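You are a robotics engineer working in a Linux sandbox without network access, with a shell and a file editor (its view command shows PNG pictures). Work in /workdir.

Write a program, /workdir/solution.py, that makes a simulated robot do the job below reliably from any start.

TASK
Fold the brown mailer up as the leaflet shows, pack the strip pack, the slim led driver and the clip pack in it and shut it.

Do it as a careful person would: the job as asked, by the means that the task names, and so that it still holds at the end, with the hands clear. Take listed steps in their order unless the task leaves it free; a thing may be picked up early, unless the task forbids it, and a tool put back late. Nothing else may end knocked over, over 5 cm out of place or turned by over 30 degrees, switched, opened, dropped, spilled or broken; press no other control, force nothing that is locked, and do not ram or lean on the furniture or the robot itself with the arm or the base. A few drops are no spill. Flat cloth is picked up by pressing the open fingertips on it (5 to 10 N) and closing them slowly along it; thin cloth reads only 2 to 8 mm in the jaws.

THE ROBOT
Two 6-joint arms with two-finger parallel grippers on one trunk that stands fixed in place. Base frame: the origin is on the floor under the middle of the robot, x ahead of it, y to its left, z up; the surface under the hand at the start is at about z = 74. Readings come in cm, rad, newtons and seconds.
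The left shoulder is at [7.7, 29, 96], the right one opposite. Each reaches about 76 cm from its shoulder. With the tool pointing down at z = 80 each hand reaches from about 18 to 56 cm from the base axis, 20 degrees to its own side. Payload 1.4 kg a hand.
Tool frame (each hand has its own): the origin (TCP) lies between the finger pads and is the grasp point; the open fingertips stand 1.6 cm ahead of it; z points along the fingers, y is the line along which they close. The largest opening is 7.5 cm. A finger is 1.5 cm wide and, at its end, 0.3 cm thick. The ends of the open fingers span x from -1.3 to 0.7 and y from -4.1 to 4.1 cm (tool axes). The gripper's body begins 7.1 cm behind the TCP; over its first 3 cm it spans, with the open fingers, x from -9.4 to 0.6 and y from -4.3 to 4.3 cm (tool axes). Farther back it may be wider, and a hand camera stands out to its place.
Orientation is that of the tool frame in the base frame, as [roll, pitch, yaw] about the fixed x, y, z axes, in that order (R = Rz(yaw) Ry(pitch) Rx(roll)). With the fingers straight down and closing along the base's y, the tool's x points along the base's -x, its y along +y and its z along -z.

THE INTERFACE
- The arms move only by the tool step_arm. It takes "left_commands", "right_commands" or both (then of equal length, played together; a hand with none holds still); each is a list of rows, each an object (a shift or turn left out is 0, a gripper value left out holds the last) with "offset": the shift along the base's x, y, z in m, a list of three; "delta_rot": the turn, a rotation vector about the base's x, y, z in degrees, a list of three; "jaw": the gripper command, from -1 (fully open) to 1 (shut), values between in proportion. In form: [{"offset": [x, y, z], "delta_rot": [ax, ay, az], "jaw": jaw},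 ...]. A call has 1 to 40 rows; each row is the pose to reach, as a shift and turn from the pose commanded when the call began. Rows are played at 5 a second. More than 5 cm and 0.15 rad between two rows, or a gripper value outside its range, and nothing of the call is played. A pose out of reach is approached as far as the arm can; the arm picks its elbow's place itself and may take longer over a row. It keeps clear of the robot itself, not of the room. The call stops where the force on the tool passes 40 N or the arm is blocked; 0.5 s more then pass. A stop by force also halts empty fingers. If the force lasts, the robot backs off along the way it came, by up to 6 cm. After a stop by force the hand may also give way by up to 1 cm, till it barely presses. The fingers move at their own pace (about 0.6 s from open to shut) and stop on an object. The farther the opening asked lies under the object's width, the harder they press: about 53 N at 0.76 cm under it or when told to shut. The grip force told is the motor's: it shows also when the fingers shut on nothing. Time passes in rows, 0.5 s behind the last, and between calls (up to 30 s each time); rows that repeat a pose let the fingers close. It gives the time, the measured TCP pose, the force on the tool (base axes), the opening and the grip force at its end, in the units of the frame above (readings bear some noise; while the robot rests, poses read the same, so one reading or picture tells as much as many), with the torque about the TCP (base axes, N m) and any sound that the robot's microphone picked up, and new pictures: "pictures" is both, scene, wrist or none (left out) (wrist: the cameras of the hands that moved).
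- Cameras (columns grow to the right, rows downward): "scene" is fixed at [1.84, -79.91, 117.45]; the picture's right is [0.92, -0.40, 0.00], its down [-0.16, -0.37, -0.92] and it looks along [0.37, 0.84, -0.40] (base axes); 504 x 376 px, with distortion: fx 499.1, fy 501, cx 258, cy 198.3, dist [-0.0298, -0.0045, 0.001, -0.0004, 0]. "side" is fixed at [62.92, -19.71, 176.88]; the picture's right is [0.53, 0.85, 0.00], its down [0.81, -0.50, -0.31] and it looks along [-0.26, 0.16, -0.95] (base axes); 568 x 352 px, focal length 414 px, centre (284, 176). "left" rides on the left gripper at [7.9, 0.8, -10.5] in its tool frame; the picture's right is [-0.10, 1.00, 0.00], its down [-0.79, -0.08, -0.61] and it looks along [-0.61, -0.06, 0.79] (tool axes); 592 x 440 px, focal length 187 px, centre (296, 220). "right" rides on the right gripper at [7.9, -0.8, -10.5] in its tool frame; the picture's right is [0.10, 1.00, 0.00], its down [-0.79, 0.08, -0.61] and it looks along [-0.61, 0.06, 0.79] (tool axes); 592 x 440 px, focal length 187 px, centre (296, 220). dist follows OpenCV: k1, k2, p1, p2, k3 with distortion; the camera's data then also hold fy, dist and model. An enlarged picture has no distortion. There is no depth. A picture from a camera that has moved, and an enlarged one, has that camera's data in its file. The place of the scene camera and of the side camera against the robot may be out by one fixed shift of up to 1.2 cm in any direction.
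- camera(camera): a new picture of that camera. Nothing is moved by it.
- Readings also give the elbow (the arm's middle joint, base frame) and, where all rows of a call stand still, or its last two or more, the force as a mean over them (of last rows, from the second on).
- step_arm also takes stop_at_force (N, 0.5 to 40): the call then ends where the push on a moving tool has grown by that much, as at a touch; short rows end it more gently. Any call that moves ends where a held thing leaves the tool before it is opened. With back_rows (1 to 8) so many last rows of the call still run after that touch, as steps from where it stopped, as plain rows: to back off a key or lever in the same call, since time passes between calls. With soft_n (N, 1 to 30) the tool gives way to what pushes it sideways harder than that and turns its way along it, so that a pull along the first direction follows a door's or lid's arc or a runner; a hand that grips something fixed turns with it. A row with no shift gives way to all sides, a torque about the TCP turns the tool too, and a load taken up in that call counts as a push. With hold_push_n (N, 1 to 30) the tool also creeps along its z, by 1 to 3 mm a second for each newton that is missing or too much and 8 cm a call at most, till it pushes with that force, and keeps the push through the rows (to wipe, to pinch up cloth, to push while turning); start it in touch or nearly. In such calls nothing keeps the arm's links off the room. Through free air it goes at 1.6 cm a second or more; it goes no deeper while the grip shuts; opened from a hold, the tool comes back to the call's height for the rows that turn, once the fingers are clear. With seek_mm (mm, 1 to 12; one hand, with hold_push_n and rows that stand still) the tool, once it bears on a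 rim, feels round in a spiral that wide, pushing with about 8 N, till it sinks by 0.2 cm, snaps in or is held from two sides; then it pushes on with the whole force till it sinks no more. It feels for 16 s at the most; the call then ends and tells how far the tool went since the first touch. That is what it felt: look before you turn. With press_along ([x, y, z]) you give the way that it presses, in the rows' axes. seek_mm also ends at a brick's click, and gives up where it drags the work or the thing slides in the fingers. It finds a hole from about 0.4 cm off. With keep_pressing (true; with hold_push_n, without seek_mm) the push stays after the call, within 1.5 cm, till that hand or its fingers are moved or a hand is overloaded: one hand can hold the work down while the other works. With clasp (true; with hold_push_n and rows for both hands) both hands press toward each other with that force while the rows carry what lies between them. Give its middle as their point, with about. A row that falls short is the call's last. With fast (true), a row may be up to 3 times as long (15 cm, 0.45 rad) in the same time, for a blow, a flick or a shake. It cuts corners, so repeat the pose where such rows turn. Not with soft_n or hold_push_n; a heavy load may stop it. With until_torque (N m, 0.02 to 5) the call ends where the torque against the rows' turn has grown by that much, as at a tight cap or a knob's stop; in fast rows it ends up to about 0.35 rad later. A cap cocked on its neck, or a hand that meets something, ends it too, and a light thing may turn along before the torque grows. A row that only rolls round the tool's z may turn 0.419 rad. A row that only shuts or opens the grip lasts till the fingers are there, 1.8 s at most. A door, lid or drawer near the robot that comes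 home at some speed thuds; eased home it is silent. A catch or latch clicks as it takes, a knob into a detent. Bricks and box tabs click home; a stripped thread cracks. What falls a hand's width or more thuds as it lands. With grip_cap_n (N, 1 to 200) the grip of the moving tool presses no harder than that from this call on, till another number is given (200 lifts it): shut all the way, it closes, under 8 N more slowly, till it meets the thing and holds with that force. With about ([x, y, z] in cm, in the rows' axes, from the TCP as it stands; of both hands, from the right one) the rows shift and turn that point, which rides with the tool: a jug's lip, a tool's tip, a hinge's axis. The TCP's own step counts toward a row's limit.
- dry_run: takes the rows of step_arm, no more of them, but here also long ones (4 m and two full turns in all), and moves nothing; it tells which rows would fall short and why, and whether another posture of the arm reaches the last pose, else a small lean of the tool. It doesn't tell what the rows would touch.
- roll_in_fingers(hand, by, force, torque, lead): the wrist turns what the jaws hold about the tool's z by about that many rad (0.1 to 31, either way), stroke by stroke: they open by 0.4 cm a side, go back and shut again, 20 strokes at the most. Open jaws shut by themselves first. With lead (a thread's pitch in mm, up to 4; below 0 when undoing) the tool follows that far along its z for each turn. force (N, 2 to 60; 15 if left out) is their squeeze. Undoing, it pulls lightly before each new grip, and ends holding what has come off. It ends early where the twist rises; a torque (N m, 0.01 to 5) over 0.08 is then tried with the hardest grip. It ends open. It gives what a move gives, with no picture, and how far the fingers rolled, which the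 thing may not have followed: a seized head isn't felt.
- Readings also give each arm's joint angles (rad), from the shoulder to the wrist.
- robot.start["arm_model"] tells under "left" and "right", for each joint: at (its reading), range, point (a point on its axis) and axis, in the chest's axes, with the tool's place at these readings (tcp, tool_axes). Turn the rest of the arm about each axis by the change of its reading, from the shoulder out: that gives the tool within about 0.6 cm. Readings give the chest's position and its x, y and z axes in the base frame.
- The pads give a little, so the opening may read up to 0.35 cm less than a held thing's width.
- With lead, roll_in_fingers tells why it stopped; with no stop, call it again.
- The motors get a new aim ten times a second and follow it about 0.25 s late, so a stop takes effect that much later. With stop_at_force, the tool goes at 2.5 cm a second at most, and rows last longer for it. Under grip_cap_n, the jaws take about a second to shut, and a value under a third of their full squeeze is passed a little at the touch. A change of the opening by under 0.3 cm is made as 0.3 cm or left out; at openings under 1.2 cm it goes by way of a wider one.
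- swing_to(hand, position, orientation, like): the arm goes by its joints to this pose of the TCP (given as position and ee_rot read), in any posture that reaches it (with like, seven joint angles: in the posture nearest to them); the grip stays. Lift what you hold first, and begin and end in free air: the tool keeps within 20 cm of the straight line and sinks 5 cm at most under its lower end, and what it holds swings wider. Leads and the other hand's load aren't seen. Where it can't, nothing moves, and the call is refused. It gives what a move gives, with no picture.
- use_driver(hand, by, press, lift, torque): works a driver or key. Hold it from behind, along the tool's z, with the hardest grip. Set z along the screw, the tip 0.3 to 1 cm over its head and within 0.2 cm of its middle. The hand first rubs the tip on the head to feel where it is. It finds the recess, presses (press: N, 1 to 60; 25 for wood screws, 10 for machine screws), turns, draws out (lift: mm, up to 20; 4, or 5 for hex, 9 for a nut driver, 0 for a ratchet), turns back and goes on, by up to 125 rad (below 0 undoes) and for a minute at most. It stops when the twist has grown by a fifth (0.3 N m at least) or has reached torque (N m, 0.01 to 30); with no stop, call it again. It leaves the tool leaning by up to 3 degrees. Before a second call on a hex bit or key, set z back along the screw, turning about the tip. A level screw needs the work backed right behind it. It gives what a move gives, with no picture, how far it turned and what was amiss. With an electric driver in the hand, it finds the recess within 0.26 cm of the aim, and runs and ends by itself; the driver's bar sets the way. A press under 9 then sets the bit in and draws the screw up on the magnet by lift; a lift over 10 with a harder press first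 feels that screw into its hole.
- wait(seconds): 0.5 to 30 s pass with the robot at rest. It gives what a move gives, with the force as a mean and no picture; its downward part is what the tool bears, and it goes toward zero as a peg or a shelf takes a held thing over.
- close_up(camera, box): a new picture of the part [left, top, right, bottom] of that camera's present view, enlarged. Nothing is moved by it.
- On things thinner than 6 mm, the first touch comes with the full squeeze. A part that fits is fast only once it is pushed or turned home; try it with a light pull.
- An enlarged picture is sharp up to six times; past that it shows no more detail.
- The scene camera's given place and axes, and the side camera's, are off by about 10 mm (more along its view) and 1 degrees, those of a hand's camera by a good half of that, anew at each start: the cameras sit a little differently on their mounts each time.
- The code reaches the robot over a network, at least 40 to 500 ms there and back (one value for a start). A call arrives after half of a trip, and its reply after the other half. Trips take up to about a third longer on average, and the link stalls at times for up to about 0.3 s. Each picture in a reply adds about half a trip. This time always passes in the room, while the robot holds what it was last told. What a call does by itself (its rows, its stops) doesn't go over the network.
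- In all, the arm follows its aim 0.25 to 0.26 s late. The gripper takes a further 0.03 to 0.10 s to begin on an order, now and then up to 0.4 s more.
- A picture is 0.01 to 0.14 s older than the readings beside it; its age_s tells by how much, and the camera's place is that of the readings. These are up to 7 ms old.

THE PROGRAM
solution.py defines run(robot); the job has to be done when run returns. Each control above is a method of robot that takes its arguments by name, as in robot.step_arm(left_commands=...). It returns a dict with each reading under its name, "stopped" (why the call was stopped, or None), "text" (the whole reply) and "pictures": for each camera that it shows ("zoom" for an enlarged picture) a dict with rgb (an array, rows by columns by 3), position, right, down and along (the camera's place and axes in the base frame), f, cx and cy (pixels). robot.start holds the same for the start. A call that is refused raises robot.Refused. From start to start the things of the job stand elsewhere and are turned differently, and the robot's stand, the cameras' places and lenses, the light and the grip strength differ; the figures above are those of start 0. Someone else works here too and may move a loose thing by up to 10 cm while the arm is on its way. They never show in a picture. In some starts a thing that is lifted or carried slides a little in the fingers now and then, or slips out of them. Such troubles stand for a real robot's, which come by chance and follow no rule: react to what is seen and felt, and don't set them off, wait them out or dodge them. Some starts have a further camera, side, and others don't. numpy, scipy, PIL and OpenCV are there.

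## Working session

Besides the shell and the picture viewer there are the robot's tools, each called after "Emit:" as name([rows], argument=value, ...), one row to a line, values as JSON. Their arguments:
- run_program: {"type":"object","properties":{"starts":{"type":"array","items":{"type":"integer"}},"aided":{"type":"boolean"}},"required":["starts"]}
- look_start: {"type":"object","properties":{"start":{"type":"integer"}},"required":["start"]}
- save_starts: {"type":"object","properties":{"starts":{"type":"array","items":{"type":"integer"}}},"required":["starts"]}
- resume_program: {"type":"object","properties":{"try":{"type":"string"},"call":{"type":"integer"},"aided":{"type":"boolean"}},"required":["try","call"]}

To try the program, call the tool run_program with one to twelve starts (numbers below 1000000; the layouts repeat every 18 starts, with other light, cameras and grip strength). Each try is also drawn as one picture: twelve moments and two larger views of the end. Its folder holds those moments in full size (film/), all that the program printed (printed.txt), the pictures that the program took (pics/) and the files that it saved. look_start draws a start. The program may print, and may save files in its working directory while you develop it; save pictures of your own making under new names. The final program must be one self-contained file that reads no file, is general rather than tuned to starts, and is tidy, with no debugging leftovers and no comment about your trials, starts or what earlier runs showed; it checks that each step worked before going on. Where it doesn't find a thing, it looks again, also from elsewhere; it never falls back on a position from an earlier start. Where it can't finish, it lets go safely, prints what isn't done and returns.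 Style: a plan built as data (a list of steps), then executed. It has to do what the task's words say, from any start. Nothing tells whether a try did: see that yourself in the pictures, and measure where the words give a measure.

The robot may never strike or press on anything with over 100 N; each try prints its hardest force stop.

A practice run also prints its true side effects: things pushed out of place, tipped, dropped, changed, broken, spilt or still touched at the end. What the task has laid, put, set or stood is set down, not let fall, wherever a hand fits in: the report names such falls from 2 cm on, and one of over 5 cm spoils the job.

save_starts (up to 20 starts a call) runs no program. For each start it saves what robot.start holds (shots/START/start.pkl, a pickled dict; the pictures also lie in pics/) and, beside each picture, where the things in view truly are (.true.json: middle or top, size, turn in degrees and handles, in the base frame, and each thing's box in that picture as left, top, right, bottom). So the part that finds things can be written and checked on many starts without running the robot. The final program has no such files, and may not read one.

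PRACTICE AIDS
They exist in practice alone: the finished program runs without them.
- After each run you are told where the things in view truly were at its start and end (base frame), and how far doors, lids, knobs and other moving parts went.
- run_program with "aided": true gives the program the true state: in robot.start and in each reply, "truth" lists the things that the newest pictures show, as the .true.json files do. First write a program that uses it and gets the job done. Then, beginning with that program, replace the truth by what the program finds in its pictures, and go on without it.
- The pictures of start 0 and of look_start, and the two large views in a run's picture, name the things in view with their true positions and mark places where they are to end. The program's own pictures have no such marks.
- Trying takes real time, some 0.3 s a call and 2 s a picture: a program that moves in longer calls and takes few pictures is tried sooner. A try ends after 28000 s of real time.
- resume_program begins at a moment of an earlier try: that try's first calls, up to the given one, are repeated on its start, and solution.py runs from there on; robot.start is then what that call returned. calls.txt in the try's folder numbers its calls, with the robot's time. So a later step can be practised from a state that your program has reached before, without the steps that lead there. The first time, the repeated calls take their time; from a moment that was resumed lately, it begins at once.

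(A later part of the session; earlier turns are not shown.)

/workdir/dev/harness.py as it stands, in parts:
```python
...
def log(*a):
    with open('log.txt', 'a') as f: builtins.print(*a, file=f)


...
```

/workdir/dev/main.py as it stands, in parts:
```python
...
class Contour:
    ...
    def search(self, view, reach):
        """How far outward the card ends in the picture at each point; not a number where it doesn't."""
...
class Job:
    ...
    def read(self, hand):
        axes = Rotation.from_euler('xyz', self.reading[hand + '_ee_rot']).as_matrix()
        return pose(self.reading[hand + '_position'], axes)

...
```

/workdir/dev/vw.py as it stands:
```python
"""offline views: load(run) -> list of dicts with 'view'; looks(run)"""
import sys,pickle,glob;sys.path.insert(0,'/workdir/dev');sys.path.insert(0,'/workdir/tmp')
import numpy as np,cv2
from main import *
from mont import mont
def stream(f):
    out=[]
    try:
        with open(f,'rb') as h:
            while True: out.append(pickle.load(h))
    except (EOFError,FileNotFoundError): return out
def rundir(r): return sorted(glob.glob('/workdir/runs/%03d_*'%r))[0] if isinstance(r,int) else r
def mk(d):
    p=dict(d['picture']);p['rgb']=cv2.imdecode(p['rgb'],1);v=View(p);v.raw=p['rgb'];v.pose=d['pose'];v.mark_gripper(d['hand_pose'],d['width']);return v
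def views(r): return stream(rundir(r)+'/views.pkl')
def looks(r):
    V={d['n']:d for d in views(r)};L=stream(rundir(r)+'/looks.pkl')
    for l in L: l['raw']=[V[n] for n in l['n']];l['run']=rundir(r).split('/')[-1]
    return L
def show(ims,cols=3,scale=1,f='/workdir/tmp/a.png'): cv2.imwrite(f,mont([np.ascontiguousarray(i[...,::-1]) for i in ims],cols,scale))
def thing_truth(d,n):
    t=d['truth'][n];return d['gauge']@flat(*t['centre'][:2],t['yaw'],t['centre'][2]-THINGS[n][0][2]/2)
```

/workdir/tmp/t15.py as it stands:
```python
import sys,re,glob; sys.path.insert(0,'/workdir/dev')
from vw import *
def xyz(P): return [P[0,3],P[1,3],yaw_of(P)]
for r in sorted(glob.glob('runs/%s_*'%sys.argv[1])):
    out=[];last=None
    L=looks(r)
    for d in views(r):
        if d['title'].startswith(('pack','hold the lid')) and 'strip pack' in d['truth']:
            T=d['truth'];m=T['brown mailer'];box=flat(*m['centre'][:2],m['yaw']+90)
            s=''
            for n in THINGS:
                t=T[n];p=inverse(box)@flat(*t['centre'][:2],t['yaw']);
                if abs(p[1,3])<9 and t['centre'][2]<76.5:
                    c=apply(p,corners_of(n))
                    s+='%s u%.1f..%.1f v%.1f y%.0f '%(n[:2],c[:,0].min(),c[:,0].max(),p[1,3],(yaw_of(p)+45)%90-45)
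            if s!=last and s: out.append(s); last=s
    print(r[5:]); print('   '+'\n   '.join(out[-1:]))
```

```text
truly, at the start (base frame, cm): brown mailer middle [31.2, 5.3, 74.1], turned -84.0 degrees; strip pack middle [30.7, -30.0, 74.8], turned -147.0 degrees; brown mailer inside top [31.6, 5.4, 74.3], turned -84.0 degrees; slim led driver middle [39.2, 48.0, 74.9], turned 138.0 degrees; clip pack middle [46.9, 36.3, 74.8], turned 102.0 degrees; brown mailer left inner wall middle [29.1, 25.7, 74.1], turned to 0.0 degrees (shut 90.0, open 0.0); brown mailer left wall top middle [29.5, 22.1, 74.1], turned to 0.0 degrees (shut 90.0, open 0.0); brown mailer left back ear middle [39.1, 18.3, 74.1], turned to 0.0 degrees (shut 90.0, open 0.0); brown mailer left outer wall middle [29.9, 18.5, 74.1], turned to -0.0 degrees (shut 90.0, open 0.0); brown mailer front wall middle [22.1, 4.4, 74.1], turned to 0.0 degrees (shut 90.0, open 0.0); brown mailer right front ear middle [23.4, -7.7, 74.1], turned to -0.0 degrees (shut 90.0, open 0.0); brown mailer right outer wall middle [32.6, -7.8, 74.1], turned to -0.0 degrees (shut 90.0, open 0.0); brown mailer left lid wing middle [48.4, 18.4, 74.1], turned to 0.0 degrees (shut 90.0, open 0.0); brown mailer right wall top middle [33.0, -11.5, 74.1], turned to 0.0 degrees (shut 90.0, open 0.0); brown mailer back wall middle [40.5, 6.3, 74.1], turned to -0.0 degrees (shut 90.0, open 0.0); brown mailer right back ear middle [41.6, -5.8, 74.1], turned to 0.0 degrees (shut 90.0, open 0.0)
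truly, at the end (base frame, cm): brown mailer middle [39.6, -0.2, 74.1], turned -86.0 degrees; slim led driver middle [42.3, 2.3, 75.2], turned 96.0 degrees; brown mailer left wall top middle [39.0, 9.3, 80.8], turned to 91.8 degrees (shut 90.0, open 0.0); brown mailer right wall top middle [40.2, -9.7, 80.8], turned to 92.2 degrees (shut 90.0, open 0.0); brown mailer left front ear middle [35.7, 9.1, 77.4], turned to 89.5 degrees (shut 90.0, open 0.0); brown mailer right front ear middle [36.9, -9.9, 77.4], turned to 89.5 degrees (shut 90.0, open 0.0); brown mailer left outer wall middle [39.0, 9.7, 77.5], turned to 89.6 degrees (shut 90.0, open 0.0); brown mailer right outer wall middle [40.2, -10.0, 77.5], turned to 89.6 degrees (shut 90.0, open 0.0); brown mailer left lid wing middle [39.2, 8.1, 78.2], turned to 99.6 degrees (shut 90.0, open 0.0); brown mailer left inner wall middle [39.1, 9.0, 77.5], turned to 87.6 degrees (shut 90.0, open 0.0); brown mailer right lid wing middle [40.2, -8.3, 78.2], turned to 103.0 degrees (shut 90.0, open 0.0); brown mailer right inner wall middle [40.2, -9.3, 77.5], turned to 87.2 degrees (shut 90.0, open 0.0); brown mailer left back ear middle [42.2, 9.5, 77.3], turned to 89.5 degrees (shut 90.0, open 0.0); brown mailer lid middle [39.6, -0.2, 80.6], turned to 91.2 degrees (shut 90.0, open 0.0); brown mailer front wall middle [33.7, -0.5, 77.5], turned to 89.2 degrees (shut 90.0, open 0.0); brown mailer tuck flap middle [34.0, -0.5, 77.4], turned to 88.5 degrees (shut 90.0, open 0.0)
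truly, parts that move: brown mailer left inner wall turns from 90 (shut) to 0 (open) degrees: 0 at the start, 0 to 99.3 on the way, 87.6 at the end; brown mailer left wall top turns from 90 (shut) to 0 (open) degrees: 0 at the start, 0 to 99.6 on the way, 91.8 at the end; brown mailer left back ear turns from 90 (shut) to 0 (open) degrees: 0 at the start, -78.8 to 171.6 on the way, 89.5 at the end; brown mailer left outer wall turns from 90 (shut) to 0 (open) degrees: -0 at the start, -0.1 to 90.4 on the way, 89.6 at the end; brown mailer front wall turns from 90 (shut) to 0 (open) degrees: 0 at the start, 0 to 90.7 on the way, 89.2 at the end; brown mailer right front ear turns from 90 (shut) to 0 (open) degrees: -0 at the start, -0 to 172 on the way, 89.5 at the end; brown mailer right outer wall turns from 90 (shut) to 0 (open) degrees: -0 at the start, -0 to 90.4 on the way, 89.6 at the end; brown mailer left lid wing turns from 90 (shut) to 0 (open) degrees: 0 at the start, -0.3 to 172 on the way, 99.6 at the end

start 68: the program ran to its end; ended at 938 s after 451 calls; force stops 1, the hardest at 40 N; side effects: none; picture: runs/103_start68/film.png
truly, at the start (base frame, cm): brown mailer middle [27.1, -4.2, 74.1], turned -122.0 degrees; strip pack middle [50.0, -34.3, 74.8], turned 107.0 degrees; brown mailer inside top [27.5, -4.4, 74.3], turned -122.0 degrees; slim led driver middle [42.5, 33.1, 74.9], turned 119.0 degrees; clip pack middle [54.2, 13.9, 74.8], turned -51.0 degrees; brown mailer left inner wall middle [37.9, 13.2, 74.1], turned to 0.0 degrees (shut 90.0, open 0.0); brown mailer left wall top middle [36.0, 10.1, 74.1], turned to 0.0 degrees (shut 90.0, open 0.0); brown mailer left outer wall middle [34.1, 7.0, 74.1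], turned to -0.0 degrees (shut 90.0, open 0.0); brown mailer left front ear middle [25.8, 10.9, 74.1], turned to -0.0 degrees (shut 90.0, open 0.0); brown mailer back wall middle [35.0, -9.1, 74.1], turned to -0.0 degrees (shut 90.0, open 0.0); brown mailer right back ear middle [28.5, -19.3, 74.1], turned to 0.0 degrees (shut 90.0, open 0.0); brown mailer lid middle [42.7, -13.9, 74.1], turned to -0.0 degrees (shut 90.0, open 0.0); brown mailer right outer wall middle [20.2, -15.4, 74.1], turned to -0.0 degrees (shut 90.0, open 0.0); brown mailer right lid wing middle [36.9, -23.4, 74.1], turned to 0.0 degrees (shut 90.0, open 0.0); brown mailer left back ear middle [41.3, 1.3, 74.1], turned to 0.0 degrees (shut 90.0, open 0.0); brown mailer right wall top middle [18.2, -18.6, 74.1], turned to 0.0 degrees (shut 90.0, open 0.0)
truly, at the end (base frame, cm): brown mailer middle [40.0, -0.1, 74.1], turned -88.0 degrees; strip pack middle [37.2, -0.6, 75.1], turned -87.0 degrees; brown mailer inside top [40.4, -0.1, 74.3], turned -88.0 degrees; slim led driver middle [43.1, 2.3, 75.2], turned 95.0 degrees; clip pack middle [42.4, -4.5, 75.1], turned 4.0 degrees; brown mailer right wall top middle [40.4, -9.7, 80.8], turned to 92.3 degrees (shut 90.0, open 0.0); brown mailer left wall top middle [39.6, 9.4, 80.8], turned to 92.2 degrees (shut 90.0, open 0.0); brown mailer left front ear middle [36.3, 9.2, 77.4], turned to 89.5 degrees (shut 90.0, open 0.0); brown mailer right outer wall middle [40.5, -10.0, 77.5], turned to 89.6 degrees (shut 90.0, open 0.0); brown mailer left outer wall middle [39.6, 9.7, 77.5], turned to 89.6 degrees (shut 90.0, open 0.0); brown mailer right lid wing middle [40.5, -8.3, 78.2], turned to 103.0 degrees (shut 90.0, open 0.0); brown mailer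 left lid wing middle [39.8, 8.1, 78.2], turned to 100.2 degrees (shut 90.0, open 0.0); brown mailer right inner wall middle [40.4, -9.3, 77.5], turned to 87.1 degrees (shut 90.0, open 0.0); brown mailer left inner wall middle [39.7, 9.0, 77.5], turned to 87.1 degrees (shut 90.0, open 0.0); brown mailer right back ear middle [43.6, -9.5, 77.3], turned to 89.5 degrees (shut 90.0, open 0.0); brown mailer left back ear middle [42.8, 9.5, 77.3], turned to 89.5 degrees (shut 90.0, open 0.0)
truly, parts that move: brown mailer left inner wall turns from 90 (shut) to 0 (open) degrees: 0 at the start, 0 to 104.2 on the way, 87.1 at the end; brown mailer left wall top turns from 90 (shut) to 0 (open) degrees: 0 at the start, -0.1 to 99.6 on the way, 92.2 at the end; brown mailer left outer wall turns from 90 (shut) to 0 (open) degrees: -0 at the start, -0 to 90.4 on the way, 89.6 at the end; brown mailer left front ear turns from 90 (shut) to 0 (open) degrees: -0 at the start, -0 to 172 on the way, 89.5 at the end; brown mailer back wall turns from 90 (shut) to 0 (open) degrees: -0 at the start, -0 to 162 on the way, 91.1 at the end; brown mailer right back ear turns from 90 (shut) to 0 (open) degrees: 0 at the start, -78.8 to 172 on the way, 89.5 at the end; brown mailer lid turns from 90 (shut) to 0 (open) degrees: -0 at the start, -1.5 to 91.2 on the way, 91.2 at the end; brown mailer right outer wall turns from 90 (shut) to 0 (open) degrees: -0 at the start, -0.1 to 90.4 on the way, 89.6 at the end
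```

```bash
cd /workdir && ./R 103 | cut -c1-260; python3 tmp/t15.py 103 | paste - - | cut -c1-220; grep -B6 -A8 "passed its limit" runs/103_start68/log.txt | cut -c1-250
```

```text
find the things            usual 9;  103/60:15 103/65:28
set the strip pack aside   usual 19;  103/59:34
set the slim led driver aside usual 19;  103/60:27 103/65:68
raise the back wall        usual 53;  103/63:67 103/65:81 103/68:82
103_start59	   st u-5.2..-1.4 v-0.1 y3 sl u0.6..5.0 v2.3 y4 cl u-0.4..5.2 v-4.4 y0 
103_start60	   st u-5.0..-1.2 v0.0 y3 sl u0.8..5.0 v2.2 y3 cl u-0.3..5.3 v-4.4 y1 
103_start61	   st u-4.5..-1.1 v-0.4 y1 sl u1.3..5.4 v2.3 y2 cl u-0.6..5.0 v-4.2 y0 
103_start62	   st u-5.1..-1.7 v-0.2 y1 sl u0.6..5.1 v2.3 y5 cl u-0.7..4.9 v-4.4 y0 
103_start63	   st u-5.1..-1.5 v-0.2 y2 sl u0.9..5.1 v2.2 y3 cl u-0.6..5.0 v-4.4 y1 
103_start64	   st u-4.8..-1.4 v0.1 y1 sl u0.8..5.2 v2.2 y4 cl u-0.7..4.9 v-4.4 y1 
103_start65	   st u-4.8..-1.2 v-0.1 y2 sl u0.7..4.8 v2.2 y2 cl u-0.5..5.2 v-4.4 y1 
103_start66	   st u-4.9..-1.5 v-0.2 y1 sl u1.1..5.5 v2.5 y4 cl u-0.4..5.2 v-4.3 y0 
103_start67	   st u-5.0..-1.2 v-0.3 y3 sl u0.6..4.8 v2.4 y3 cl u-0.9..4.8 v-4.3 y1 
103_start68	   st u-4.5..-0.9 v-0.3 y2 sl u0.8..5.2 v2.2 y4 cl u-0.8..5.0 v-4.4 y2 
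#134 257s bear_down:761 R[9.2 14.2 0.3] lag[-0.1 -0.1 0.1] F[-1 2 10] w4.03 
#135 261s pry_ear:1072 R[9.4 12.7 0.4] lag[-0.9 2.8 -0.7] F[2 8 4] w4.07g4 
#136 266s pry_ear:1076 R[9.9 9.4 4.6] lag[-0.3 0.9 -0.4] F[0 1 -2] w4.03 box[0.3 0.2 0.0] Rbe=64
#137 268s pry_ear:1077 R[9.5 13.3 3.9] lag[0.1 -0.0 -0.0] F[-1 1 -0] w4.03 box[0.3 0.2 0.0] Rbe=31
#138 271s take_back_ear:1112 R[8.9 17.0 4.3] lag[0.2 -0.0 -0.1] F[-3 -1 1] w3.03 box[0.3 0.2 0.0] 
  LOOK still_in_place:1097 0.4s err[0.05 0.01 -0.22] Rbe 34/31 
   !! #141 step_arm ['stopped in row 10 (right hand): the force on the tool passed its limit at 40 N (the readings are from after the stop); the commanded pose is now the measured one']
#141 275s scoop_ear:1084 R[8.1 14.2 2.0] lag[0.0 0.0 0.0] F[-1 0 2] w5.48 
#142 277s take_back_ear:1115 L[8.0 3.2 11.1] lag[0.0 0.2 -0.4] F[0 -1 -2] w0.00 
#143 279s take_back_ear:1118 R[8.2 15.0 3.9] lag[0.1 -0.2 -0.1] F[1 -1 -2] w3.00 
#144 280s take_back_ear:1103 R[8.9 17.0 4.3] lag[0.2 -0.0 -0.2] F[-2 -0 -0] w3.00 L[8.0 3.1 10.0] lag[0.0 0.1 0.0] F[-0 -0 2] w0.00 
  LOOK still_in_place:1097 0.4s err[0.07 0.02 -0.31] Rbe 34/31 
#147 285s take_back_ear:1106 L[7.9 3.0 0.7] lag[-0.1 -0.0 0.0] F[-0 0 2] w0.00 
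#148 286s bear_down:761 L[7.9 3.0 0.3] lag[-0.1 0.0 0.6] F[-7 2 16] w0.00 
#149 288s bear_down:761 L[7.9 3.1 0.3] lag[-0.1 0.1 0.7] F[-3 1 21] w0.00 
```

```bash
cd /workdir && ./F 103_start68 "raise the back wall" "crease the back" 230 | cut -c1-230 | sed -n 1,60p; grep -E "^(left|right) foot|gauge" runs/103_start68/log.txt
```

```text
=== call 89, 170 s: raise the back wall
#90 175s take_back_ear:1103 R[8.7 17.0 4.4] F[1 0 1] w3.03 L[7.9 3.1 10.2] lag[-0.1 0.1 0.2] F[-5 1 -0] w0.00 
  LOOK still_in_place:1097 0.3s err[0.09 0.17 -0.05] Rbe 2/0 
#93 179s take_back_ear:1106 L[7.9 3.1 0.9] lag[-0.1 0.1 0.2] F[0 0 2] w0.00 
#94 181s bear_down:761 L[7.9 3.1 0.4] lag[-0.1 0.1 0.6] F[-4 1 11] w0.00 
#95 182s bear_down:761 L[7.9 3.2 0.3] lag[-0.1 0.2 0.8] F[-2 -0 16] w0.00 
#96 183s bear_down:761 L[7.9 3.2 0.3] lag[-0.1 0.2 1.0] F[-9 2 19] w0.00 
#97 187s pry_ear:1069 R[9.2 14.1 1.0] F[1 0 2] w4.03 
#98 188s bear_down:761 R[9.2 14.2 0.3] F[-1 1 4] w4.00 
#99 190s bear_down:761 R[9.2 14.2 0.2] lag[-0.1 -0.0 0.3] F[-1 2 16] w4.00 
#100 193s pry_ear:1072 R[9.1 13.8 0.2] lag[-1.2 4.0 -0.8] F[4 9 18] w4.11g5 
#101 198s pry_ear:1076 R[10.3 9.7 5.0] F[-1 -0 -1] w4.03 
#102 201s pry_ear:1077 R[9.4 14.5 3.8] F[2 -2 -2] w4.03 
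#103 203s take_back_ear:1112 R[8.8 17.1 4.4] F[-2 0 0] w3.03 
  LOOK still_in_place:1097 0.3s err[0.06 0.02 -0.17] Rbe 0/0 
#106 207s take_back_ear:1115 L[7.9 2.9 11.2] F[-0 0 -1] w0.00 
#107 208s take_back_ear:1118 R[8.6 18.3 6.2] F[1 -1 -1] w3.03 
#108 209s take_back_ear:1103 R[8.7 17.2 4.3] lag[-0.0 0.2 -0.1] F[-1 0 2] w3.03 L[8.0 2.9 10.3] lag[-0.0 -0.1 0.3] F[2 -1 1] w0.00 
  LOOK still_in_place:1097 0.3s err[0.09 0.02 -0.20] Rbe 0/0 
#111 214s take_back_ear:1106 L[7.8 3.0 0.8] lag[-0.2 0.0 0.1] F[0 -0 2] w0.00 
#112 215s bear_down:761 L[7.8 3.1 0.4] lag[-0.2 0.1 0.6] F[-6 2 12] w0.00 
#113 216s bear_down:761 L[7.8 3.1 0.3] lag[-0.2 0.1 0.8] F[-6 1 17] w0.00 
#114 218s bear_down:761 L[7.7 3.1 0.3] lag[-0.3 0.1 0.9] F[-7 2 21] w0.00 
#115 221s pry_ear:1069 R[9.2 14.2 1.2] lag[-0.1 -0.0 0.2] F[-0 0 2] w4.03 
#116 223s bear_down:761 R[9.2 14.2 0.3] lag[-0.1 -0.1 0.2] F[0 1 4] w4.03 
#117 224s bear_down:761 R[9.2 14.2 0.3] lag[-0.1 -0.0 0.3] F[0 3 17] w4.00 
#118 228s pry_ear:1072 R[9.2 13.8 0.2] lag[-1.2 4.0 -0.8] F[3 11 15] w4.11g4 
#119 233s pry_ear:1076 R[10.2 9.8 5.0] F[2 1 -3] w4.03 box[0.3 0.1 0.3] Rbe=3
#120 235s pry_ear:1077 R[9.4 14.5 3.7] F[2 -3 -2] w4.03 box[0.3 0.1 0.5] 
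#121 238s take_back_ear:1112 R[8.8 17.0 4.4] F[-2 -0 2] w3.03 box[0.3 0.1 0.5] 
  LOOK still_in_place:1097 0.4s err[0.08 -0.01 0.02] Rbe 3/3 
#124 241s take_back_ear:1115 L[7.7 3.1 11.3] F[-4 1 -2] w0.00 
#125 243s take_back_ear:1118 R[8.4 18.1 6.3] F[1 -0 -2] w3.03 
#126 244s take_back_ear:1103 R[8.6 17.1 4.4] F[-1 1 1] w3.03 L[7.9 3.1 10.3] lag[-0.1 0.1 0.3] F[2 0 2] w0.00 
  LOOK still_in_place:1097 0.5s err[0.07 -0.01 0.02] Rbe 2/3 
#129 249s take_back_ear:1106 L[8.0 3.1 0.9] lag[-0.0 0.1 0.2] F[0 -0 1] w0.00 
#130 250s bear_down:761 L[7.9 3.0 0.4] lag[-0.1 0.0 0.7] F[-3 -0 9] w0.00 
#131 251s bear_down:761 L[7.9 3.1 0.4] lag[-0.1 0.1 0.8] F[-7 1 16] w0.00 
#132 253s bear_down:761 L[7.9 3.1 0.3] F[-7 1 19] w0.00 
#133 256s pry_ear:1069 R[9.2 14.1 1.0] F[1 0 2] w4.03 
#134 257s bear_down:761 R[9.2 14.2 0.3] F[-1 2 10] w4.03 
#135 261s pry_ear:1072 R[9.4 12.7 0.4] lag[-0.9 2.8 -0.7] F[2 8 4] w4.07g4 
#136 266s pry_ear:1076 R[9.9 9.4 4.6] lag[-0.3 0.9 -0.4] F[0 1 -2] w4.03 box[0.3 0.2 0.0] Rbe=64
#137 268s pry_ear:1077 R[9.5 13.3 3.9] F[-1 1 -0] w4.03 box[0.3 0.2 0.0] Rbe=31
#138 271s take_back_ear:1112 R[8.9 17.0 4.3] lag[0.2 -0.0 -0.1] F[-3 -1 1] w3.03 box[0.3 0.2 0.0] 
  LOOK still_in_place:1097 0.4s err[0.05 0.01 -0.22] Rbe 34/31 
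   !! #141 step_arm ['stopped in row 10 (right hand): the force on the tool passed its limit at 40 N (the readings are from after the stop); the commanded pose is now the measured one']
#141 275s scoop_ear:1084 R[8.1 14.2 2.0] F[-1 0 2] w5.48 
#142 277s take_back_ear:1115 L[8.0 3.2 11.1] lag[0.0 0.2 -0.4] F[0 -1 -2] w0.00 
#143 279s take_back_ear:1118 R[8.2 15.0 3.9] lag[0.1 -0.2 -0.1] F[1 -1 -2] w3.00 
#144 280s take_back_ear:1103 R[8.9 17.0 4.3] lag[0.2 -0.0 -0.2] F[-2 -0 -0] w3.00 L[8.0 3.1 10.0] F[-0 -0 2] w0.00 
  LOOK still_in_place:1097 0.4s err[0.07 0.02 -0.31] Rbe 34/31 
#147 285s take_back_ear:1106 L[7.9 3.0 0.7] F[-0 0 2] w0.00 
#148 286s bear_down:761 L[7.9 3.0 0.3] lag[-0.1 0.0 0.6] F[-7 2 16] w0.00 
#149 288s bear_down:761 L[7.9 3.1 0.3] lag[-0.1 0.1 0.7] F[-3 1 21] w0.00 
#150 291s scoop_ear:1084 R[9.0 10.7 2.7] lag[0.3 0.3 -0.0] F[3 8 9] w3.00 Rbe=54
   !! #151 step_arm ['stopped in row 3 (right hand): the held thing left the tool; the commanded pose is now the measured one']
#152 295s scoop_ear:1086 R[9.1 11.0 1.6] F[-0 -0 2] w1.18 Rbe=39
#153 296s scoop_ear:1087/grip:739 R[9.0 11.0 1.6] F[0 -0 0] w0.22 Rbe=45
#154 298s take_back_ear:1115 L[7.7 3.3 10.8] lag[-0.3 0.0 -0.5] F[-0 -0 -2] w0.00 
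left foot [-0.3 -0.0 -0.0] [0.4 -0.8 -0.1] joints [0.2 0.2 0.4 -1.8 -0.6 1.3] mount [-0.23 0.16 -0.75] [0.8 0.5 0.7]
right foot [0.3 0.0 -0.0] [-0.2 -0.7 0.1] joints [0.1 0.3 0.8 0.5 1.6 0.0] mount [-0.29 0.39 0.08] [-0.1 0.5 0.5]
gauge [-0.01 -0.30 -0.69] blank [27.1 -4.2 -31.7]
```

```bash
cd /workdir && ./F 103_start65 "set the slim" "set the clip" 230 | cut -c1-230 | sed -n 1,70p; cat src/g_pack.py
```

```text
=== call 71, 96 s: set the slim led driver aside
#72 97s survey:1464 L[-5.6 44.5 18.0] F[-3 -1 -2] w7.50 
#74 98s survey:1464 L[-14.5 43.6 17.9] F[1 1 1] w7.50 
#77 104s pick:1578 L[10.3 35.0 8.5] lag[-0.2 0.2 0.0] F[-2 0 1] w7.50 
#79 105s pick:1592 L[7.0 34.6 13.3] lag[0.1 0.1 -0.2] F[6 2 0] w7.50 
#80 109s survey:1464 L[-4.6 33.5 17.9] F[4 0 1] w7.50 
#82 112s survey:1464 L[-5.7 44.4 18.0] F[-2 -1 -1] w7.50 
#84 114s survey:1464 L[-14.6 43.3 18.0] lag[-0.0 -0.3 -0.0] F[4 2 0] w7.50 
#87 119s pick:1578 L[10.2 34.9 8.4] lag[-0.2 -0.0 -0.1] F[-8 -1 0] w7.50 
#89 120s pick:1592 L[7.1 34.5 13.4] lag[0.2 -0.1 -0.1] F[7 1 -0] w7.50 
#90 124s survey:1464 L[-4.6 33.7 17.9] F[3 1 1] w7.50 
#92 127s survey:1464 L[-5.6 44.7 18.0] F[-2 -1 -0] w7.50 
#94 128s survey:1464 L[-14.5 43.4 17.9] lag[0.0 -0.3 -0.1] F[3 2 1] w7.50 
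#97 133s pick:1578 L[10.2 35.2 8.4] lag[-0.3 0.1 -0.1] F[-5 -1 -0] w7.50 
#99 135s pick:1592 L[7.0 34.9 13.2] lag[0.1 0.2 -0.3] F[7 1 1] w7.50 
#100 139s survey:1464 L[-4.6 33.8 18.0] F[2 1 0] w7.50 
#102 141s survey:1464 L[-5.6 44.3 17.9] lag[-0.0 -0.3 -0.1] F[-3 -1 -2] w7.50 
#104 142s survey:1464 L[-14.4 43.4 18.0] lag[0.1 -0.2 -0.0] F[-2 -1 -2] w7.50 
#107 147s pick:1578 L[10.5 35.1 8.6] F[-4 -1 1] w7.50 
#109 149s pick:1592 L[7.3 34.6 13.4] lag[0.3 0.0 -0.1] F[6 2 -1] w7.50 
#110 153s survey:1464 L[-4.6 33.6 17.9] F[3 1 0] w7.50 
#112 155s survey:1464 L[-5.6 44.5 18.0] F[-4 -1 -0] w7.50 
#114 156s survey:1464 L[-14.4 43.6 17.8] lag[0.2 -0.1 -0.2] F[2 0 0] w7.50 
#117 162s pick:1578 L[10.0 35.1 8.4] lag[-0.4 0.1 -0.1] F[-6 -1 -1] w7.50 
#119 163s pick:1592 L[7.0 34.6 13.2] lag[0.2 -0.0 -0.3] F[6 1 0] w7.50 
#120 167s survey:1464 L[-4.6 33.6 17.9] F[3 -0 1] w7.50 
#122 169s survey:1464 L[-5.5 44.3 18.0] lag[0.1 -0.3 -0.0] F[-4 -1 -0] w7.50 
#124 171s survey:1464 L[-14.4 43.4 17.9] lag[0.1 -0.2 -0.1] F[3 2 2] w7.50 
#127 176s pick:1578 L[10.3 34.8 8.5] lag[-0.2 -0.1 0.0] F[-5 -1 0] w7.50 
#129 177s pick:1582 L[11.0 35.2 4.5] lag[-0.2 -0.1 -0.0] F[-7 -2 2] w6.20 
#130 180s pick:1583 L[11.7 35.4 0.7] F[-4 0 2] w6.20 
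#131 183s pick:1585 L[11.8 35.4 0.7] F[-1 -0 0] w3.90g16 
#132 184s set_aside:1655 L[11.8 35.3 3.7] F[-7 -1 0] w3.90g16 sl[58.9 32.2 78.1 101.0 0.0]
#133 188s put_down:1603 L[-8.1 37.3 3.5] lag[-0.1 -0.0 -0.2] F[4 1 -2] w3.90g15 sl[39.7 35.8 77.9 1.0 0.0]
#134 190s put_down:1605 L[-8.1 37.3 0.5] lag[-0.1 -0.0 -0.2] F[4 1 -2] w3.90g16 sl[39.7 35.8 75.0 1.0 0.0]
#135 192s put_down:1606/release:1598 L[-8.0 37.3 0.5] F[-1 -0 -1] w4.90 
#136 193s put_down:1607 L[-8.1 37.5 11.4] lag[-0.1 -0.1 -0.2] F[0 0 -3] w4.90 
#137 194s survey:1464 L[-4.9 37.5 17.7] lag[-0.0 -0.1 -0.3] F[-1 -0 -2] w7.50 
=== call 139, 196 s: set the clip pack aside
# ---------------------------------------------------------------------------------- packing

SQUEEZE = 20
# For each thing: u and v where it is set down, its turn, the tilt about its length that keeps the
# hand clear of lid and walls, and the slant of the hand on it. v counts toward the driver's side.
BERTHS = {'strip pack': (1.7, 0, -90, 18, 15), 'slim led driver': (2.8, 3.1, -90, 22, 15),
          'clip pack': (2.6, -4.6, 0, 11, 42)}
SEARCH = ((36, 28), (36, -28), (56, 28), (56, -28), (24, 40), (24, -40), (50, 6), (26, 10), (26, -10),
          (46, 46), (46, -46), (50, -10))
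BODY = np.array(list(product(np.linspace(-0.5, 0.5, 17), np.linspace(-0.5, 0.5, 7), (0.4, 1))))


def hand_for(place):
    return 'left' if place[1, 3] > -4 else 'right'


def overlook(x, y):
    """A pose from which the hand's camera sees that part of the table."""
    tilt = np.interp(x, [24, 36, 60], [-12, 0, 28])
    return tool([np.clip(x + 3, 29, 43), np.clip(y, -44, 44), TABLE + 18], lean(0, tilt), -U)


def make_room(job, hand, y):
    if SIDE[hand] * (y - job.true(OTHER[hand])[1, 3]) < 32:
        job.travel({OTHER[hand]: overlook(36, -38 * SIDE[hand])}, step=4)


def survey(job, x, y):
    """Looks at a part of the table; from the side once the lid stands up."""
    hand = hand_for(flat(x, y, 0))
    if job.angles['back'] > 45:
        y = SIDE[hand] * max(abs(y), 26)
    make_room(job, hand, y)
    job.travel({hand: overlook(x, y)}, {hand: OPEN}, step=4, hold=1)
    return job.view(hand)


def loose_things(job, besides):
    return {name: place for name, place in job.things.items() if name != besides and name not in job.packed}


def over_another(job, name, points):
    """Whether another thing lies on the table under any of these points of a thing."""
    return any((np.abs(apply(inverse(place), points))[:, :2] < corners_of(other)[-1, :2] + 0.3).all(1).any()
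               for other, place in loose_things(job, name).items() if place[2, 3] < TABLE + 1)


def locate(job, view, name):
    """Where a thing is seen to lie: on the table, or on another thing if it has slipped out over that."""
    raised = find_thing(view, name, TABLE + 1.7)
    return raised if raised is not None and over_another(job, name, [raised[:3, 3]]) else find_thing(view, name)


def look_for_thing(job, name, near=None):
    """Looks where the thing should be, then over the whole table, and first wherever its colour shows."""
    spots, tried = ([near[:2, 3]] if near is not None else []) + list(SEARCH), []
    while spots and len(tried) < 24:
        tried.append(spots.pop(0))
        view = survey(job, *tried[-1])
        seen = {other: locate(job, view, other) for other in THINGS if other not in job.packed}
        job.things.update({other: place for other, place in seen.items() if place is not None})
        if seen[name] is not None:
            return
        for pixels in next(patches(view, name))[-2:]:
            glimpse = view.on_level(pixels, TABLE + 1).mean(0)[:2]
            if (np.abs(glimpse - [42, 0]) < [28, 55]).all() and np.linalg.norm(glimpse - tried, axis=1).min() > 5:
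                spots.insert(0, glimpse)
    raise Trouble(f'the {name} was not found')


def find_things(job):
    job.first_hand = first_grip(job)[0]
    for name in THINGS:
        if name not in job.things:
            look_for_thing(job, name)


def thing_grip(turn, slant, tilt=0, shift=0):
    """A grip from above in a thing's own frame; with no turn, the fingers close across its width."""
    along = cos(slant) * lean(90, tilt) + sin(slant) * U
    height = 0.3 + 0.7 * abs(sin(slant)) + 2 * abs(sin(tilt))
    return flat(0, 0, turn, 0) @ tool([shift, 0, height], along, -U)


def grip_span(name, turn):
    """The angle by which a grip is askew, the thing's width between the fingers, and their opening for it."""
    askew = abs((turn + 45) % 90 - 45)
    width = THINGS[name][0][int(abs(cos(turn)) > 0.7)]
    return askew, width, min(OPEN, width + 2.4 + askew / 20)


def packing_grips(name):
    return [(turn, BERTHS[name][-1], 0, 0) for turn in (0, 180)]


def all_grips(name):
    length = THINGS[name][0][0]
    turns, shifts = ((0, 180, 90, 270), (0, 1, -1)) if length < 6 else ((0, 180), (0, length / 4, -length / 4))
    turns = [turn + askew for turn in turns for askew in ((0, 15, -15, 30, -30) if turn % 180 == 0 else (0,))]
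    return list(product(turns, (-15, 0, 15, 30, 42), (0, 8, -8, 16, -16), shifts))


def approach(frame):
    return [shifted(backed(frame, 8), [-0.15 * (frame[0, 3] - 35), 0, 5]), backed(frame, 8), frame]


def obstacles(job, name):
    """Points on the mailer's edges and on the things other than this one."""
    frames = np.array([job.place @ panel(part, job.angles) for part in PANELS])[EDGE_PANEL]
    points = [np.einsum('nij,nj->ni', frames[:, :3, :3], EDGE_POINT) + frames[:, :3, 3]]
    return np.concatenate(points + [apply(place, BODY * THINGS[other][0])
                                    for other, place in loose_things(job, name).items()])


def rank_grips(job, hand, name, place, grips):
    """The grips (turn, slant, tilt, shift) that are in reach and free, those first that keep off the room best."""
    choices, points = [], obstacles(job, name)
    points = points[np.linalg.norm(points - place[:3, 3], axis=1) < 32]
    for grip in grips:
        way = approach(place @ thing_grip(*grip))
        overhang = max(0, apply(way[-1], HULL)[:, 0].max() - max(place[0, 3] + 2, 55))
        if overhang < 6 and job.arms[hand].margin(way[-1]) > 0.12:
            askew, _, opening = grip_span(name, grip[0])
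            margin = min(job.arms[hand].margin(frame) for frame in way)
            gap = min(hand_gap(frame, opening, points) for frame in way)
            oddness = askew / 8 + abs(grip[1] - 15) / 30 + grip[2] ** 2 / 50 + abs(grip[3])
            if margin > 0.12 and gap > 0.25:
                choices.append((overhang + oddness - 6 * min(margin, 0.35) - 6 * min(gap, 1), grip))
    return [grip for _, grip in sorted(choices)]


def hold_seen(job, hand, name, held):
    """The hand's pose in the held thing's frame as the camera sees it; None if the thing sits badly or is gone."""
    slide = find_slide(job.view(hand), name, job.true(hand), held) if job.width(hand) > 2 else None
    if slide is None or (np.abs(slide) > [0.6 + THINGS[name][0][0] / 8, 22]).any():
        return None
    return inverse(slid(held, *(slide - np.clip(slide, [-0.3, -6], [0.3, 6]))))


def pick(job, hand, name, grips):
    """Takes a thing after a last look at it. Gives the hand's pose in the thing's frame, or None."""
    place = job.things[name]
    make_room(job, hand, place[1, 3])
    grip = next((grip for grip in rank_grips(job, hand, name, place, grips)[:40]
                 if job.reaches(hand, approach(place @ thing_grip(*grip)))), None)
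    require(grip, f'the {name} is out of reach')
    held, (askew, width, opening) = thing_grip(*grip), grip_span(name, grip[0])
    job.travel({hand: approach(place @ held)[:2]}, {hand: OPEN}, step=4, hold=1)
    seen = find_thing(job.view(hand), name, place[2, 3])
    if seen is not None and np.linalg.norm((seen - place)[:3, 3]) < 2 and abs(seen[:2, 0] @ place[:2, 0]) > cos(12):
        job.things[name] = seen = seen @ flat(0, 0, 180 * (seen[:2, 0] @ place[:2, 0] < 0), 0)
        job.travel({hand: backed(seen @ held, 4)}, {hand: opening})
        job.travel({hand: seen @ held}, step=1.5, hold=1, stop_at_force=16)
        if job.true(hand)[2, 3] < (seen @ held)[2, 3] + 0.6:
            job.travel({hand: seen @ held}, {hand: 0}, hold=5, grip_cap_n=SQUEEZE)
            lag = (inverse(seen) @ job.true(hand) - held)[:3, 3]
            held = shifted(held, lag - (lag @ held[:3, 1]) * held[:3, 1])
            if -0.6 < job.width(hand) - width < 0.6 + askew / 20 and (
                    grip not in packing_grips(name) or hold_seen(job, hand, name, held) is not None):
                return held
        release(job, hand)
    job.travel({hand: approach(place @ held)[1::-1]})
    look_for_thing(job, name, place)
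    return None


def release(job, hand):
    job.travel({hand: job.arms[hand].true(job.aims[hand])}, {hand: job.width(hand) + 1}, hold=3, grip_cap_n=200)


def put_down(job, hand, name, place, held):
    """Sets a thing on the table, and sees where it has got to."""
    job.travel({hand: shifted(place @ held, 3 * UP)})
    if job.width(hand) > 2:
        job.travel({hand: place @ held}, step=1, hold=1, stop_at_force=16)
    release(job, hand)
    job.travel({hand: [backed(job.true(hand), 2), shifted(backed(place @ held, 2), 9 * UP)]})
    look_for_thing(job, name, place)


def in_the_way(job, name, place):
    """Whether a thing at this place lies where the mailer or the hands will pass."""
    corners = apply(place, corners_of(name, (0,)))
    around = np.concatenate([corners + 3 * heading(azimuth) for azimuth in range(0, 360, 45)])
    swept = any((panel_at(apply(inverse(blend(job.place, MIDDLE, share)), around)) >= 0).any()
                for share in np.linspace(0, 1, 6))
    by_ear = np.abs(apply(inverse(job.place), corners)[:, :2] - [13, 20 * SIDE[job.first_hand]]) < 11
    by_box = np.abs(corners[:, :2] - [42, 0]) < [22, 32]
    return swept or by_ear.all(1).any() or by_box.all(1).any()


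def is_ready(job, hand, name, place):
    """Whether a thing at this place is off the mailer's way, and can be taken from there for packing."""
    return not in_the_way(job, name, place) and not over_another(job, name, apply(place, BODY * THINGS[name][0])) and any(
        (SIDE[hand] * apply(place @ thing_grip(*grip), HULL)[:, 1]).min() > 17
        for grip in rank_grips(job, hand, name, place, packing_grips(name)))


def find_parking(job, hand, name):
    """Free places for a thing, the best first, that will still do if it comes to lie a little off."""
    length, width, _ = THINGS[name][0]
    area = [(x, y, 0) for x in np.linspace(-length / 2 - 2, length / 2 + 2, 25)
            for y in np.linspace(-width / 2 - 2.5, width / 2 + 2.5, 15)]
    spots = [flat(x, y * SIDE[hand], yaw) for x in range(30, 53, 2) for y in range(35, 54, 2) for yaw in (0, -20, 20)]
    spots.sort(key=lambda spot: np.hypot(spot[0, 3] - 40, 0.6 * (abs(spot[1, 3]) - 35)) + abs(yaw_of(spot)) / 4)
    points, body = np.array([apply(spot, area) for spot in spots]), apply(job.things[name], corners_of(name))
    bare = np.any([bare_table(survey(job, x, 42 * SIDE[hand]), points, body) for x in (44, 31)], 0).mean(1) > 0.99
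    slips = [flat(x, -0.7 * SIDE[hand], yaw, 0) for x in (-0.7, 0.7) for yaw in (-5, 5)]
    spots = list(islice((spot for spot in compress(spots, bare)
                         if all(is_ready(job, hand, name, spot @ slip) for slip in slips)), 12))
    require(spots, f'there is no room to set the {name} aside')
    return spots


def set_aside(job, name):
    for _ in range(7):
        hand = hand_for(job.things[name])
        if is_ready(job, hand, name, job.things[name]):
            return
        spots = find_parking(job, hand, name)
        held = pick(job, hand, name, all_grips(name))
        if held is not None:
            spot = max((spot @ flat(0, 0, turn, 0) for spot in spots for turn in (0, 180)),
                       key=lambda place: min(0.2, job.arms[hand].margin(backed(place @ held, 3))))
            job.travel({hand: shifted(job.true(hand), 3 * UP)})
            put_down(job, hand, name, spot, held)
    raise Trouble(f'the {name} could not be set aside')


def berth(job, hand, name, held):
    """The poses of a hand that holds a thing over the box, and where it sets it down."""
    u, v, turn, tilt, _ = BERTHS[name]
    side = SIDE[hand_for(job.things['slim led driver'])]
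    middle = np.array([u, side * v, CARD + 0.05 + THINGS[name][0][1] / 2 * sin(tilt)])
    level = shifted(flat(0, 0, turn * SIDE[hand] + 180 * (held[0, 0] > 0), 0), middle)
    down = mirrored(hand, hinge(middle, heading(turn) * [-side, 1, 1], tilt) @ level @ held)
    return shifted(down, [-2.5, 0, 8]), down


def put_in(job, hand, name, held):
    """Carries a thing low over the table and into the box; puts it back if it has slid in the fingers."""
    over = berth(job, hand, name, held)[0]
    way = [shifted(job.at(hand), 3 * UP), pose([over[0, 3], 21, 5.5], over[:3, :3]),
           pose([over[0, 3], 19, over[2, 3]], over[:3, :3]), over]
    job.move(hand, way)
    seen = hold_seen(job, hand, name, held)
    if seen is not None:
        over, down = berth(job, hand, name, seen)
        job.move(hand, [over, shifted(down, [-0.3, 0, 3]), down], step=1.2, hold=1, stop_at_force=16)
    if job.width(hand) < 2 or job.at(hand)[2, 3] < over[2, 3] - 4.2:
        release(job, hand)
        job.move(hand, [shifted(job.at(hand), [-0.3, 0, 3]), over])
        return True
    job.move(hand, way[:0:-1])
    put_down(job, hand, name, job.things[name], held)
    return False


def look_into_box(job, hand, name):
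    """Whether a thing's colour shows in the box."""
    job.move(hand, PEEK, 6, hold=1)
    view = job.view(hand)
    box = inverse(Fit([view], job.place, job.angles, {}, 1).place)
    return any(len(pixels) > 25 and (np.abs(apply(box, view.on_level(pixels, TABLE + 2)).mean(0)[:2]) < [6, 9.5]).all()
               for pixels in next(patches(view, name)))


def slide_to_front(job, hand):
    """The lid keeps a hand that holds a thing from the front of the box; shut fingers get there.

    They push the thing at its middle, then square it up at each end.
    """
    job.move(hand, nudger(1.5, 6), 0, hold=1)
    job.move(hand, [nudger(4.4, 3), nudger(4.4, 1), nudger(2.3, 1), nudger(1, 1.1), nudger(0.2, 1)], step=0.8, hold=1)
    for v in (-3.4, 3.4):
        job.move(hand, [nudger(1.3, 1.1), nudger(1.3, 1.1, v), nudger(-1.3, 1.1, v)], step=0.8, hold=2)
        job.move(hand, nudger(1.3, 1.1, v))
    job.move(hand, [nudger(1, 1.2), nudger(0, 9)])


def pack(job, name):
    for _ in range(6):
        set_aside(job, name)
        centre_box(job, ASIDE)
        hand = hand_for(job.things[name])
        held = pick(job, hand, name, packing_grips(name))
        if held is not None and put_in(job, hand, name, held):
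            inside = look_into_box(job, hand, name)
            if inside and name == 'strip pack':
                slide_to_front(job, hand)
            job.move(hand, ASIDE, step=4)
            if inside:
                job.packed.add(name)
                return
            look_for_thing(job, name, job.things[name])
    raise Trouble(f'the {name} could not be packed')


def make_way_for_wings(job):
    """A finger slips down inside each side wall, and opens so as to push the things off it."""
    def move(height, width, **options):
        job.move_both(dict.fromkeys(SIDE, astride(height, 1.6, 37)), dict.fromkeys(SIDE, width), hold=1, **options)

    centre_box(job)
    move(10, 3, step=4)
    move(4.5, 3)
    move(3.8, 1.1)
    move(1.3, 1.1, step=1, stop_at_force=16)
    height = np.mean([apply(job.aim(hand), FINGER_END)[2] for hand in SIDE])
    for width in (2.4, 3.7, 5):
        move(height, width)
    move(4, 3.5)
    move(10, 3.5)
```

```bash
cd /workdir && cat > tmp/t42.py <<'E'
import re,glob
for r in sorted(glob.glob('/workdir/runs/09[5-9]_*')+glob.glob('/workdir/runs/103_*')):
    try: L=open(r+'/log.txt').read().split('\n')
    except: continue
    idx=[i for i,l in enumerate(L) if 'pry_ear' in l and re.search(r'lag\[\S+ [1-9]\.\d',l) and 'pry_ear' in L[i+1] and 'bear_down' in L[i-1]]
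    for i in idx:
        j=i-1
        while 'bear_down' in L[j]: j-=1
        F=[re.search(r'F\[(.*?)\]',l).group(1).split()[2] for l in L[j:i]]
        look=next(l for l in L[i:] if 'LOOK' in l)
        print(r[-11:],' '.join(F).ljust(16),re.search(r'([LR]\[.*?\] lag\[.*?\] F\[.*?\])',L[i]).group(1),look.split()[-2:] if 'NOTE' in look else look.split()[-1])
E
python3 tmp/t42.py
```

```text
096_start43 2 6 12           R[9.4 12.5 0.5] lag[-0.6 3.6 -1.0] F[-1 9 1] 4/7
096_start43 2 7              R[9.4 12.6 0.5] lag[-0.6 3.6 -1.1] F[2 5 3] 34/37
097_start43 2 10             R[9.5 12.5 0.5] lag[-0.5 3.6 -1.1] F[1 6 4] 5/8
097_start43 1 11             R[9.5 12.3 0.5] lag[-0.5 3.4 -1.0] F[2 5 1] 34/37
097_start44 0 6              L[9.3 12.6 0.5] lag[-0.9 2.7 -0.6] F[2 6 2] 17/21
097_start45 2 4 6            L[9.3 12.3 0.7] lag[-0.6 2.5 -0.6] F[-4 9 0] 2/5
097_start45 1 4 6            L[9.3 12.3 0.7] lag[-0.6 2.4 -0.6] F[3 4 1] 34/32
097_start46 2 6              R[9.2 12.7 0.6] lag[-0.6 2.4 -0.5] F[-1 6 2] 16/19
097_start47 2 4 5 8          R[9.2 12.6 0.5] lag[-0.4 2.4 -0.4] F[-6 8 3] 17/21
097_start48 1 9              L[9.1 13.8 0.3] lag[-1.0 3.8 -0.8] F[4 8 10] 2/2
097_start48 2 8              L[9.3 12.4 0.5] lag[-0.8 2.5 -0.6] F[0 6 3] 34/30
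097_start49 1 6              L[9.2 12.6 0.6] lag[-0.6 2.2 -0.4] F[-4 7 2] 18/20
097_start50 2 8              R[9.4 12.6 0.4] lag[-0.9 2.7 -0.7] F[-3 9 3] 34/22
097_start51 1 7              R[9.3 12.7 0.5] lag[-0.7 2.4 -0.5] F[-1 8 4] 18/20
097_start52 2 7              R[9.3 12.7 0.5] lag[-0.8 2.9 -0.8] F[3 5 4] 16/20
098_start48 2 5 9            L[9.4 12.6 0.5] lag[-0.7 2.7 -0.6] F[2 7 4] 17/21
098_start50 2 8              R[9.2 13.8 0.3] lag[-1.2 4.0 -0.8] F[1 11 11] -0/0
098_start50 2 13             R[9.6 12.7 0.5] lag[-0.8 2.8 -0.6] F[-0 7 4] 34/20
098_start53 2 8              R[9.4 12.6 0.5] lag[-0.7 3.4 -1.0] F[2 6 4] 6/8
098_start53 1 5 9            R[9.4 12.5 0.5] lag[-0.7 3.2 -0.9] F[-0 10 1] 34/37
098_start54 1 8              R[9.3 12.7 0.5] lag[-0.8 2.6 -0.6] F[1 7 3] 17/20
098_start55 2 10             R[9.4 12.6 0.5] lag[-0.1 2.1 -0.4] F[-1 7 3] 4/6
098_start55 2 5 11           R[9.3 12.5 0.5] lag[-0.2 2.0 -0.4] F[-3 8 4] ['18/33', 'NOTE']
098_start56 2 4 6            R[9.5 12.4 0.5] lag[-0.5 2.4 -0.6] F[-4 9 1] 5/8
098_start56 1 4 6            R[9.4 12.4 0.6] lag[-0.5 2.4 -0.5] F[6 2 3] ['18/33', 'NOTE']
098_start57 2 12             R[9.2 13.7 0.3] lag[-0.7 3.3 -0.6] F[4 11 11] 0/1
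098_start57 2 8              R[9.5 12.7 0.4] lag[-0.5 2.2 -0.5] F[1 7 9] 18/29
098_start58 1 10             R[9.2 12.6 0.6] lag[-0.7 2.4 -0.5] F[2 6 4] 4/7
098_start58 1 9              R[9.2 12.5 0.6] lag[-0.8 2.3 -0.5] F[-2 7 2] 34/33
103_start59 2 6              R[9.2 12.6 0.5] lag[-0.7 2.5 -0.6] F[-1 7 4] 4/7
103_start59 1 5 9            R[9.3 12.5 0.5] lag[-0.5 2.3 -0.5] F[1 6 4] ['18/32', 'NOTE']
103_start60 1 7              R[9.2 12.8 0.4] lag[-0.7 2.3 -0.5] F[3 6 4] 34/21
103_start61 2 13             R[9.4 12.5 0.6] lag[-0.6 3.6 -1.1] F[-0 8 1] 5/6
103_start61 1 10             R[9.5 12.5 0.5] lag[-0.4 3.6 -1.1] F[3 5 6] 34/38
103_start62 1 6              L[9.2 12.6 0.5] lag[-1.0 2.7 -0.6] F[0 7 2] 34/20
103_start63 1 3 5 8          L[9.3 12.3 0.6] lag[-0.6 2.5 -0.6] F[-1 6 1] 3/7
103_start63 0 5              L[9.3 12.2 0.7] lag[-0.6 2.4 -0.6] F[2 5 1] ['18/28', 'NOTE']
103_start64 1 6              R[9.2 12.6 0.6] lag[-0.6 2.4 -0.5] F[3 4 4] 16/19
103_start65 1 3 6            R[9.3 12.6 0.5] lag[-0.3 2.4 -0.5] F[2 7 1] 4/7
103_start65 1 2 5 7          R[9.4 12.3 0.5] lag[-0.2 2.1 -0.4] F[-3 8 1] 34/32
103_start66 1 5 9            L[9.4 12.5 0.5] lag[-0.7 2.5 -0.6] F[0 9 3] 16/20
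103_start67 2 7              L[9.1 12.7 0.5] lag[-0.6 2.3 -0.5] F[-1 7 2] 5/8
103_start67 1 8              L[9.2 12.5 0.6] lag[-0.5 2.1 -0.4] F[3 6 4] 34/33
103_start68 2 4 16           R[9.1 13.8 0.2] lag[-1.2 4.0 -0.8] F[4 9 18] 0/0
103_start68 2 4 17           R[9.2 13.8 0.2] lag[-1.2 4.0 -0.8] F[3 11 15] 3/3
103_start68 2 10             R[9.4 12.7 0.4] lag[-0.9 2.8 -0.7] F[2 8 4] 34/31
```

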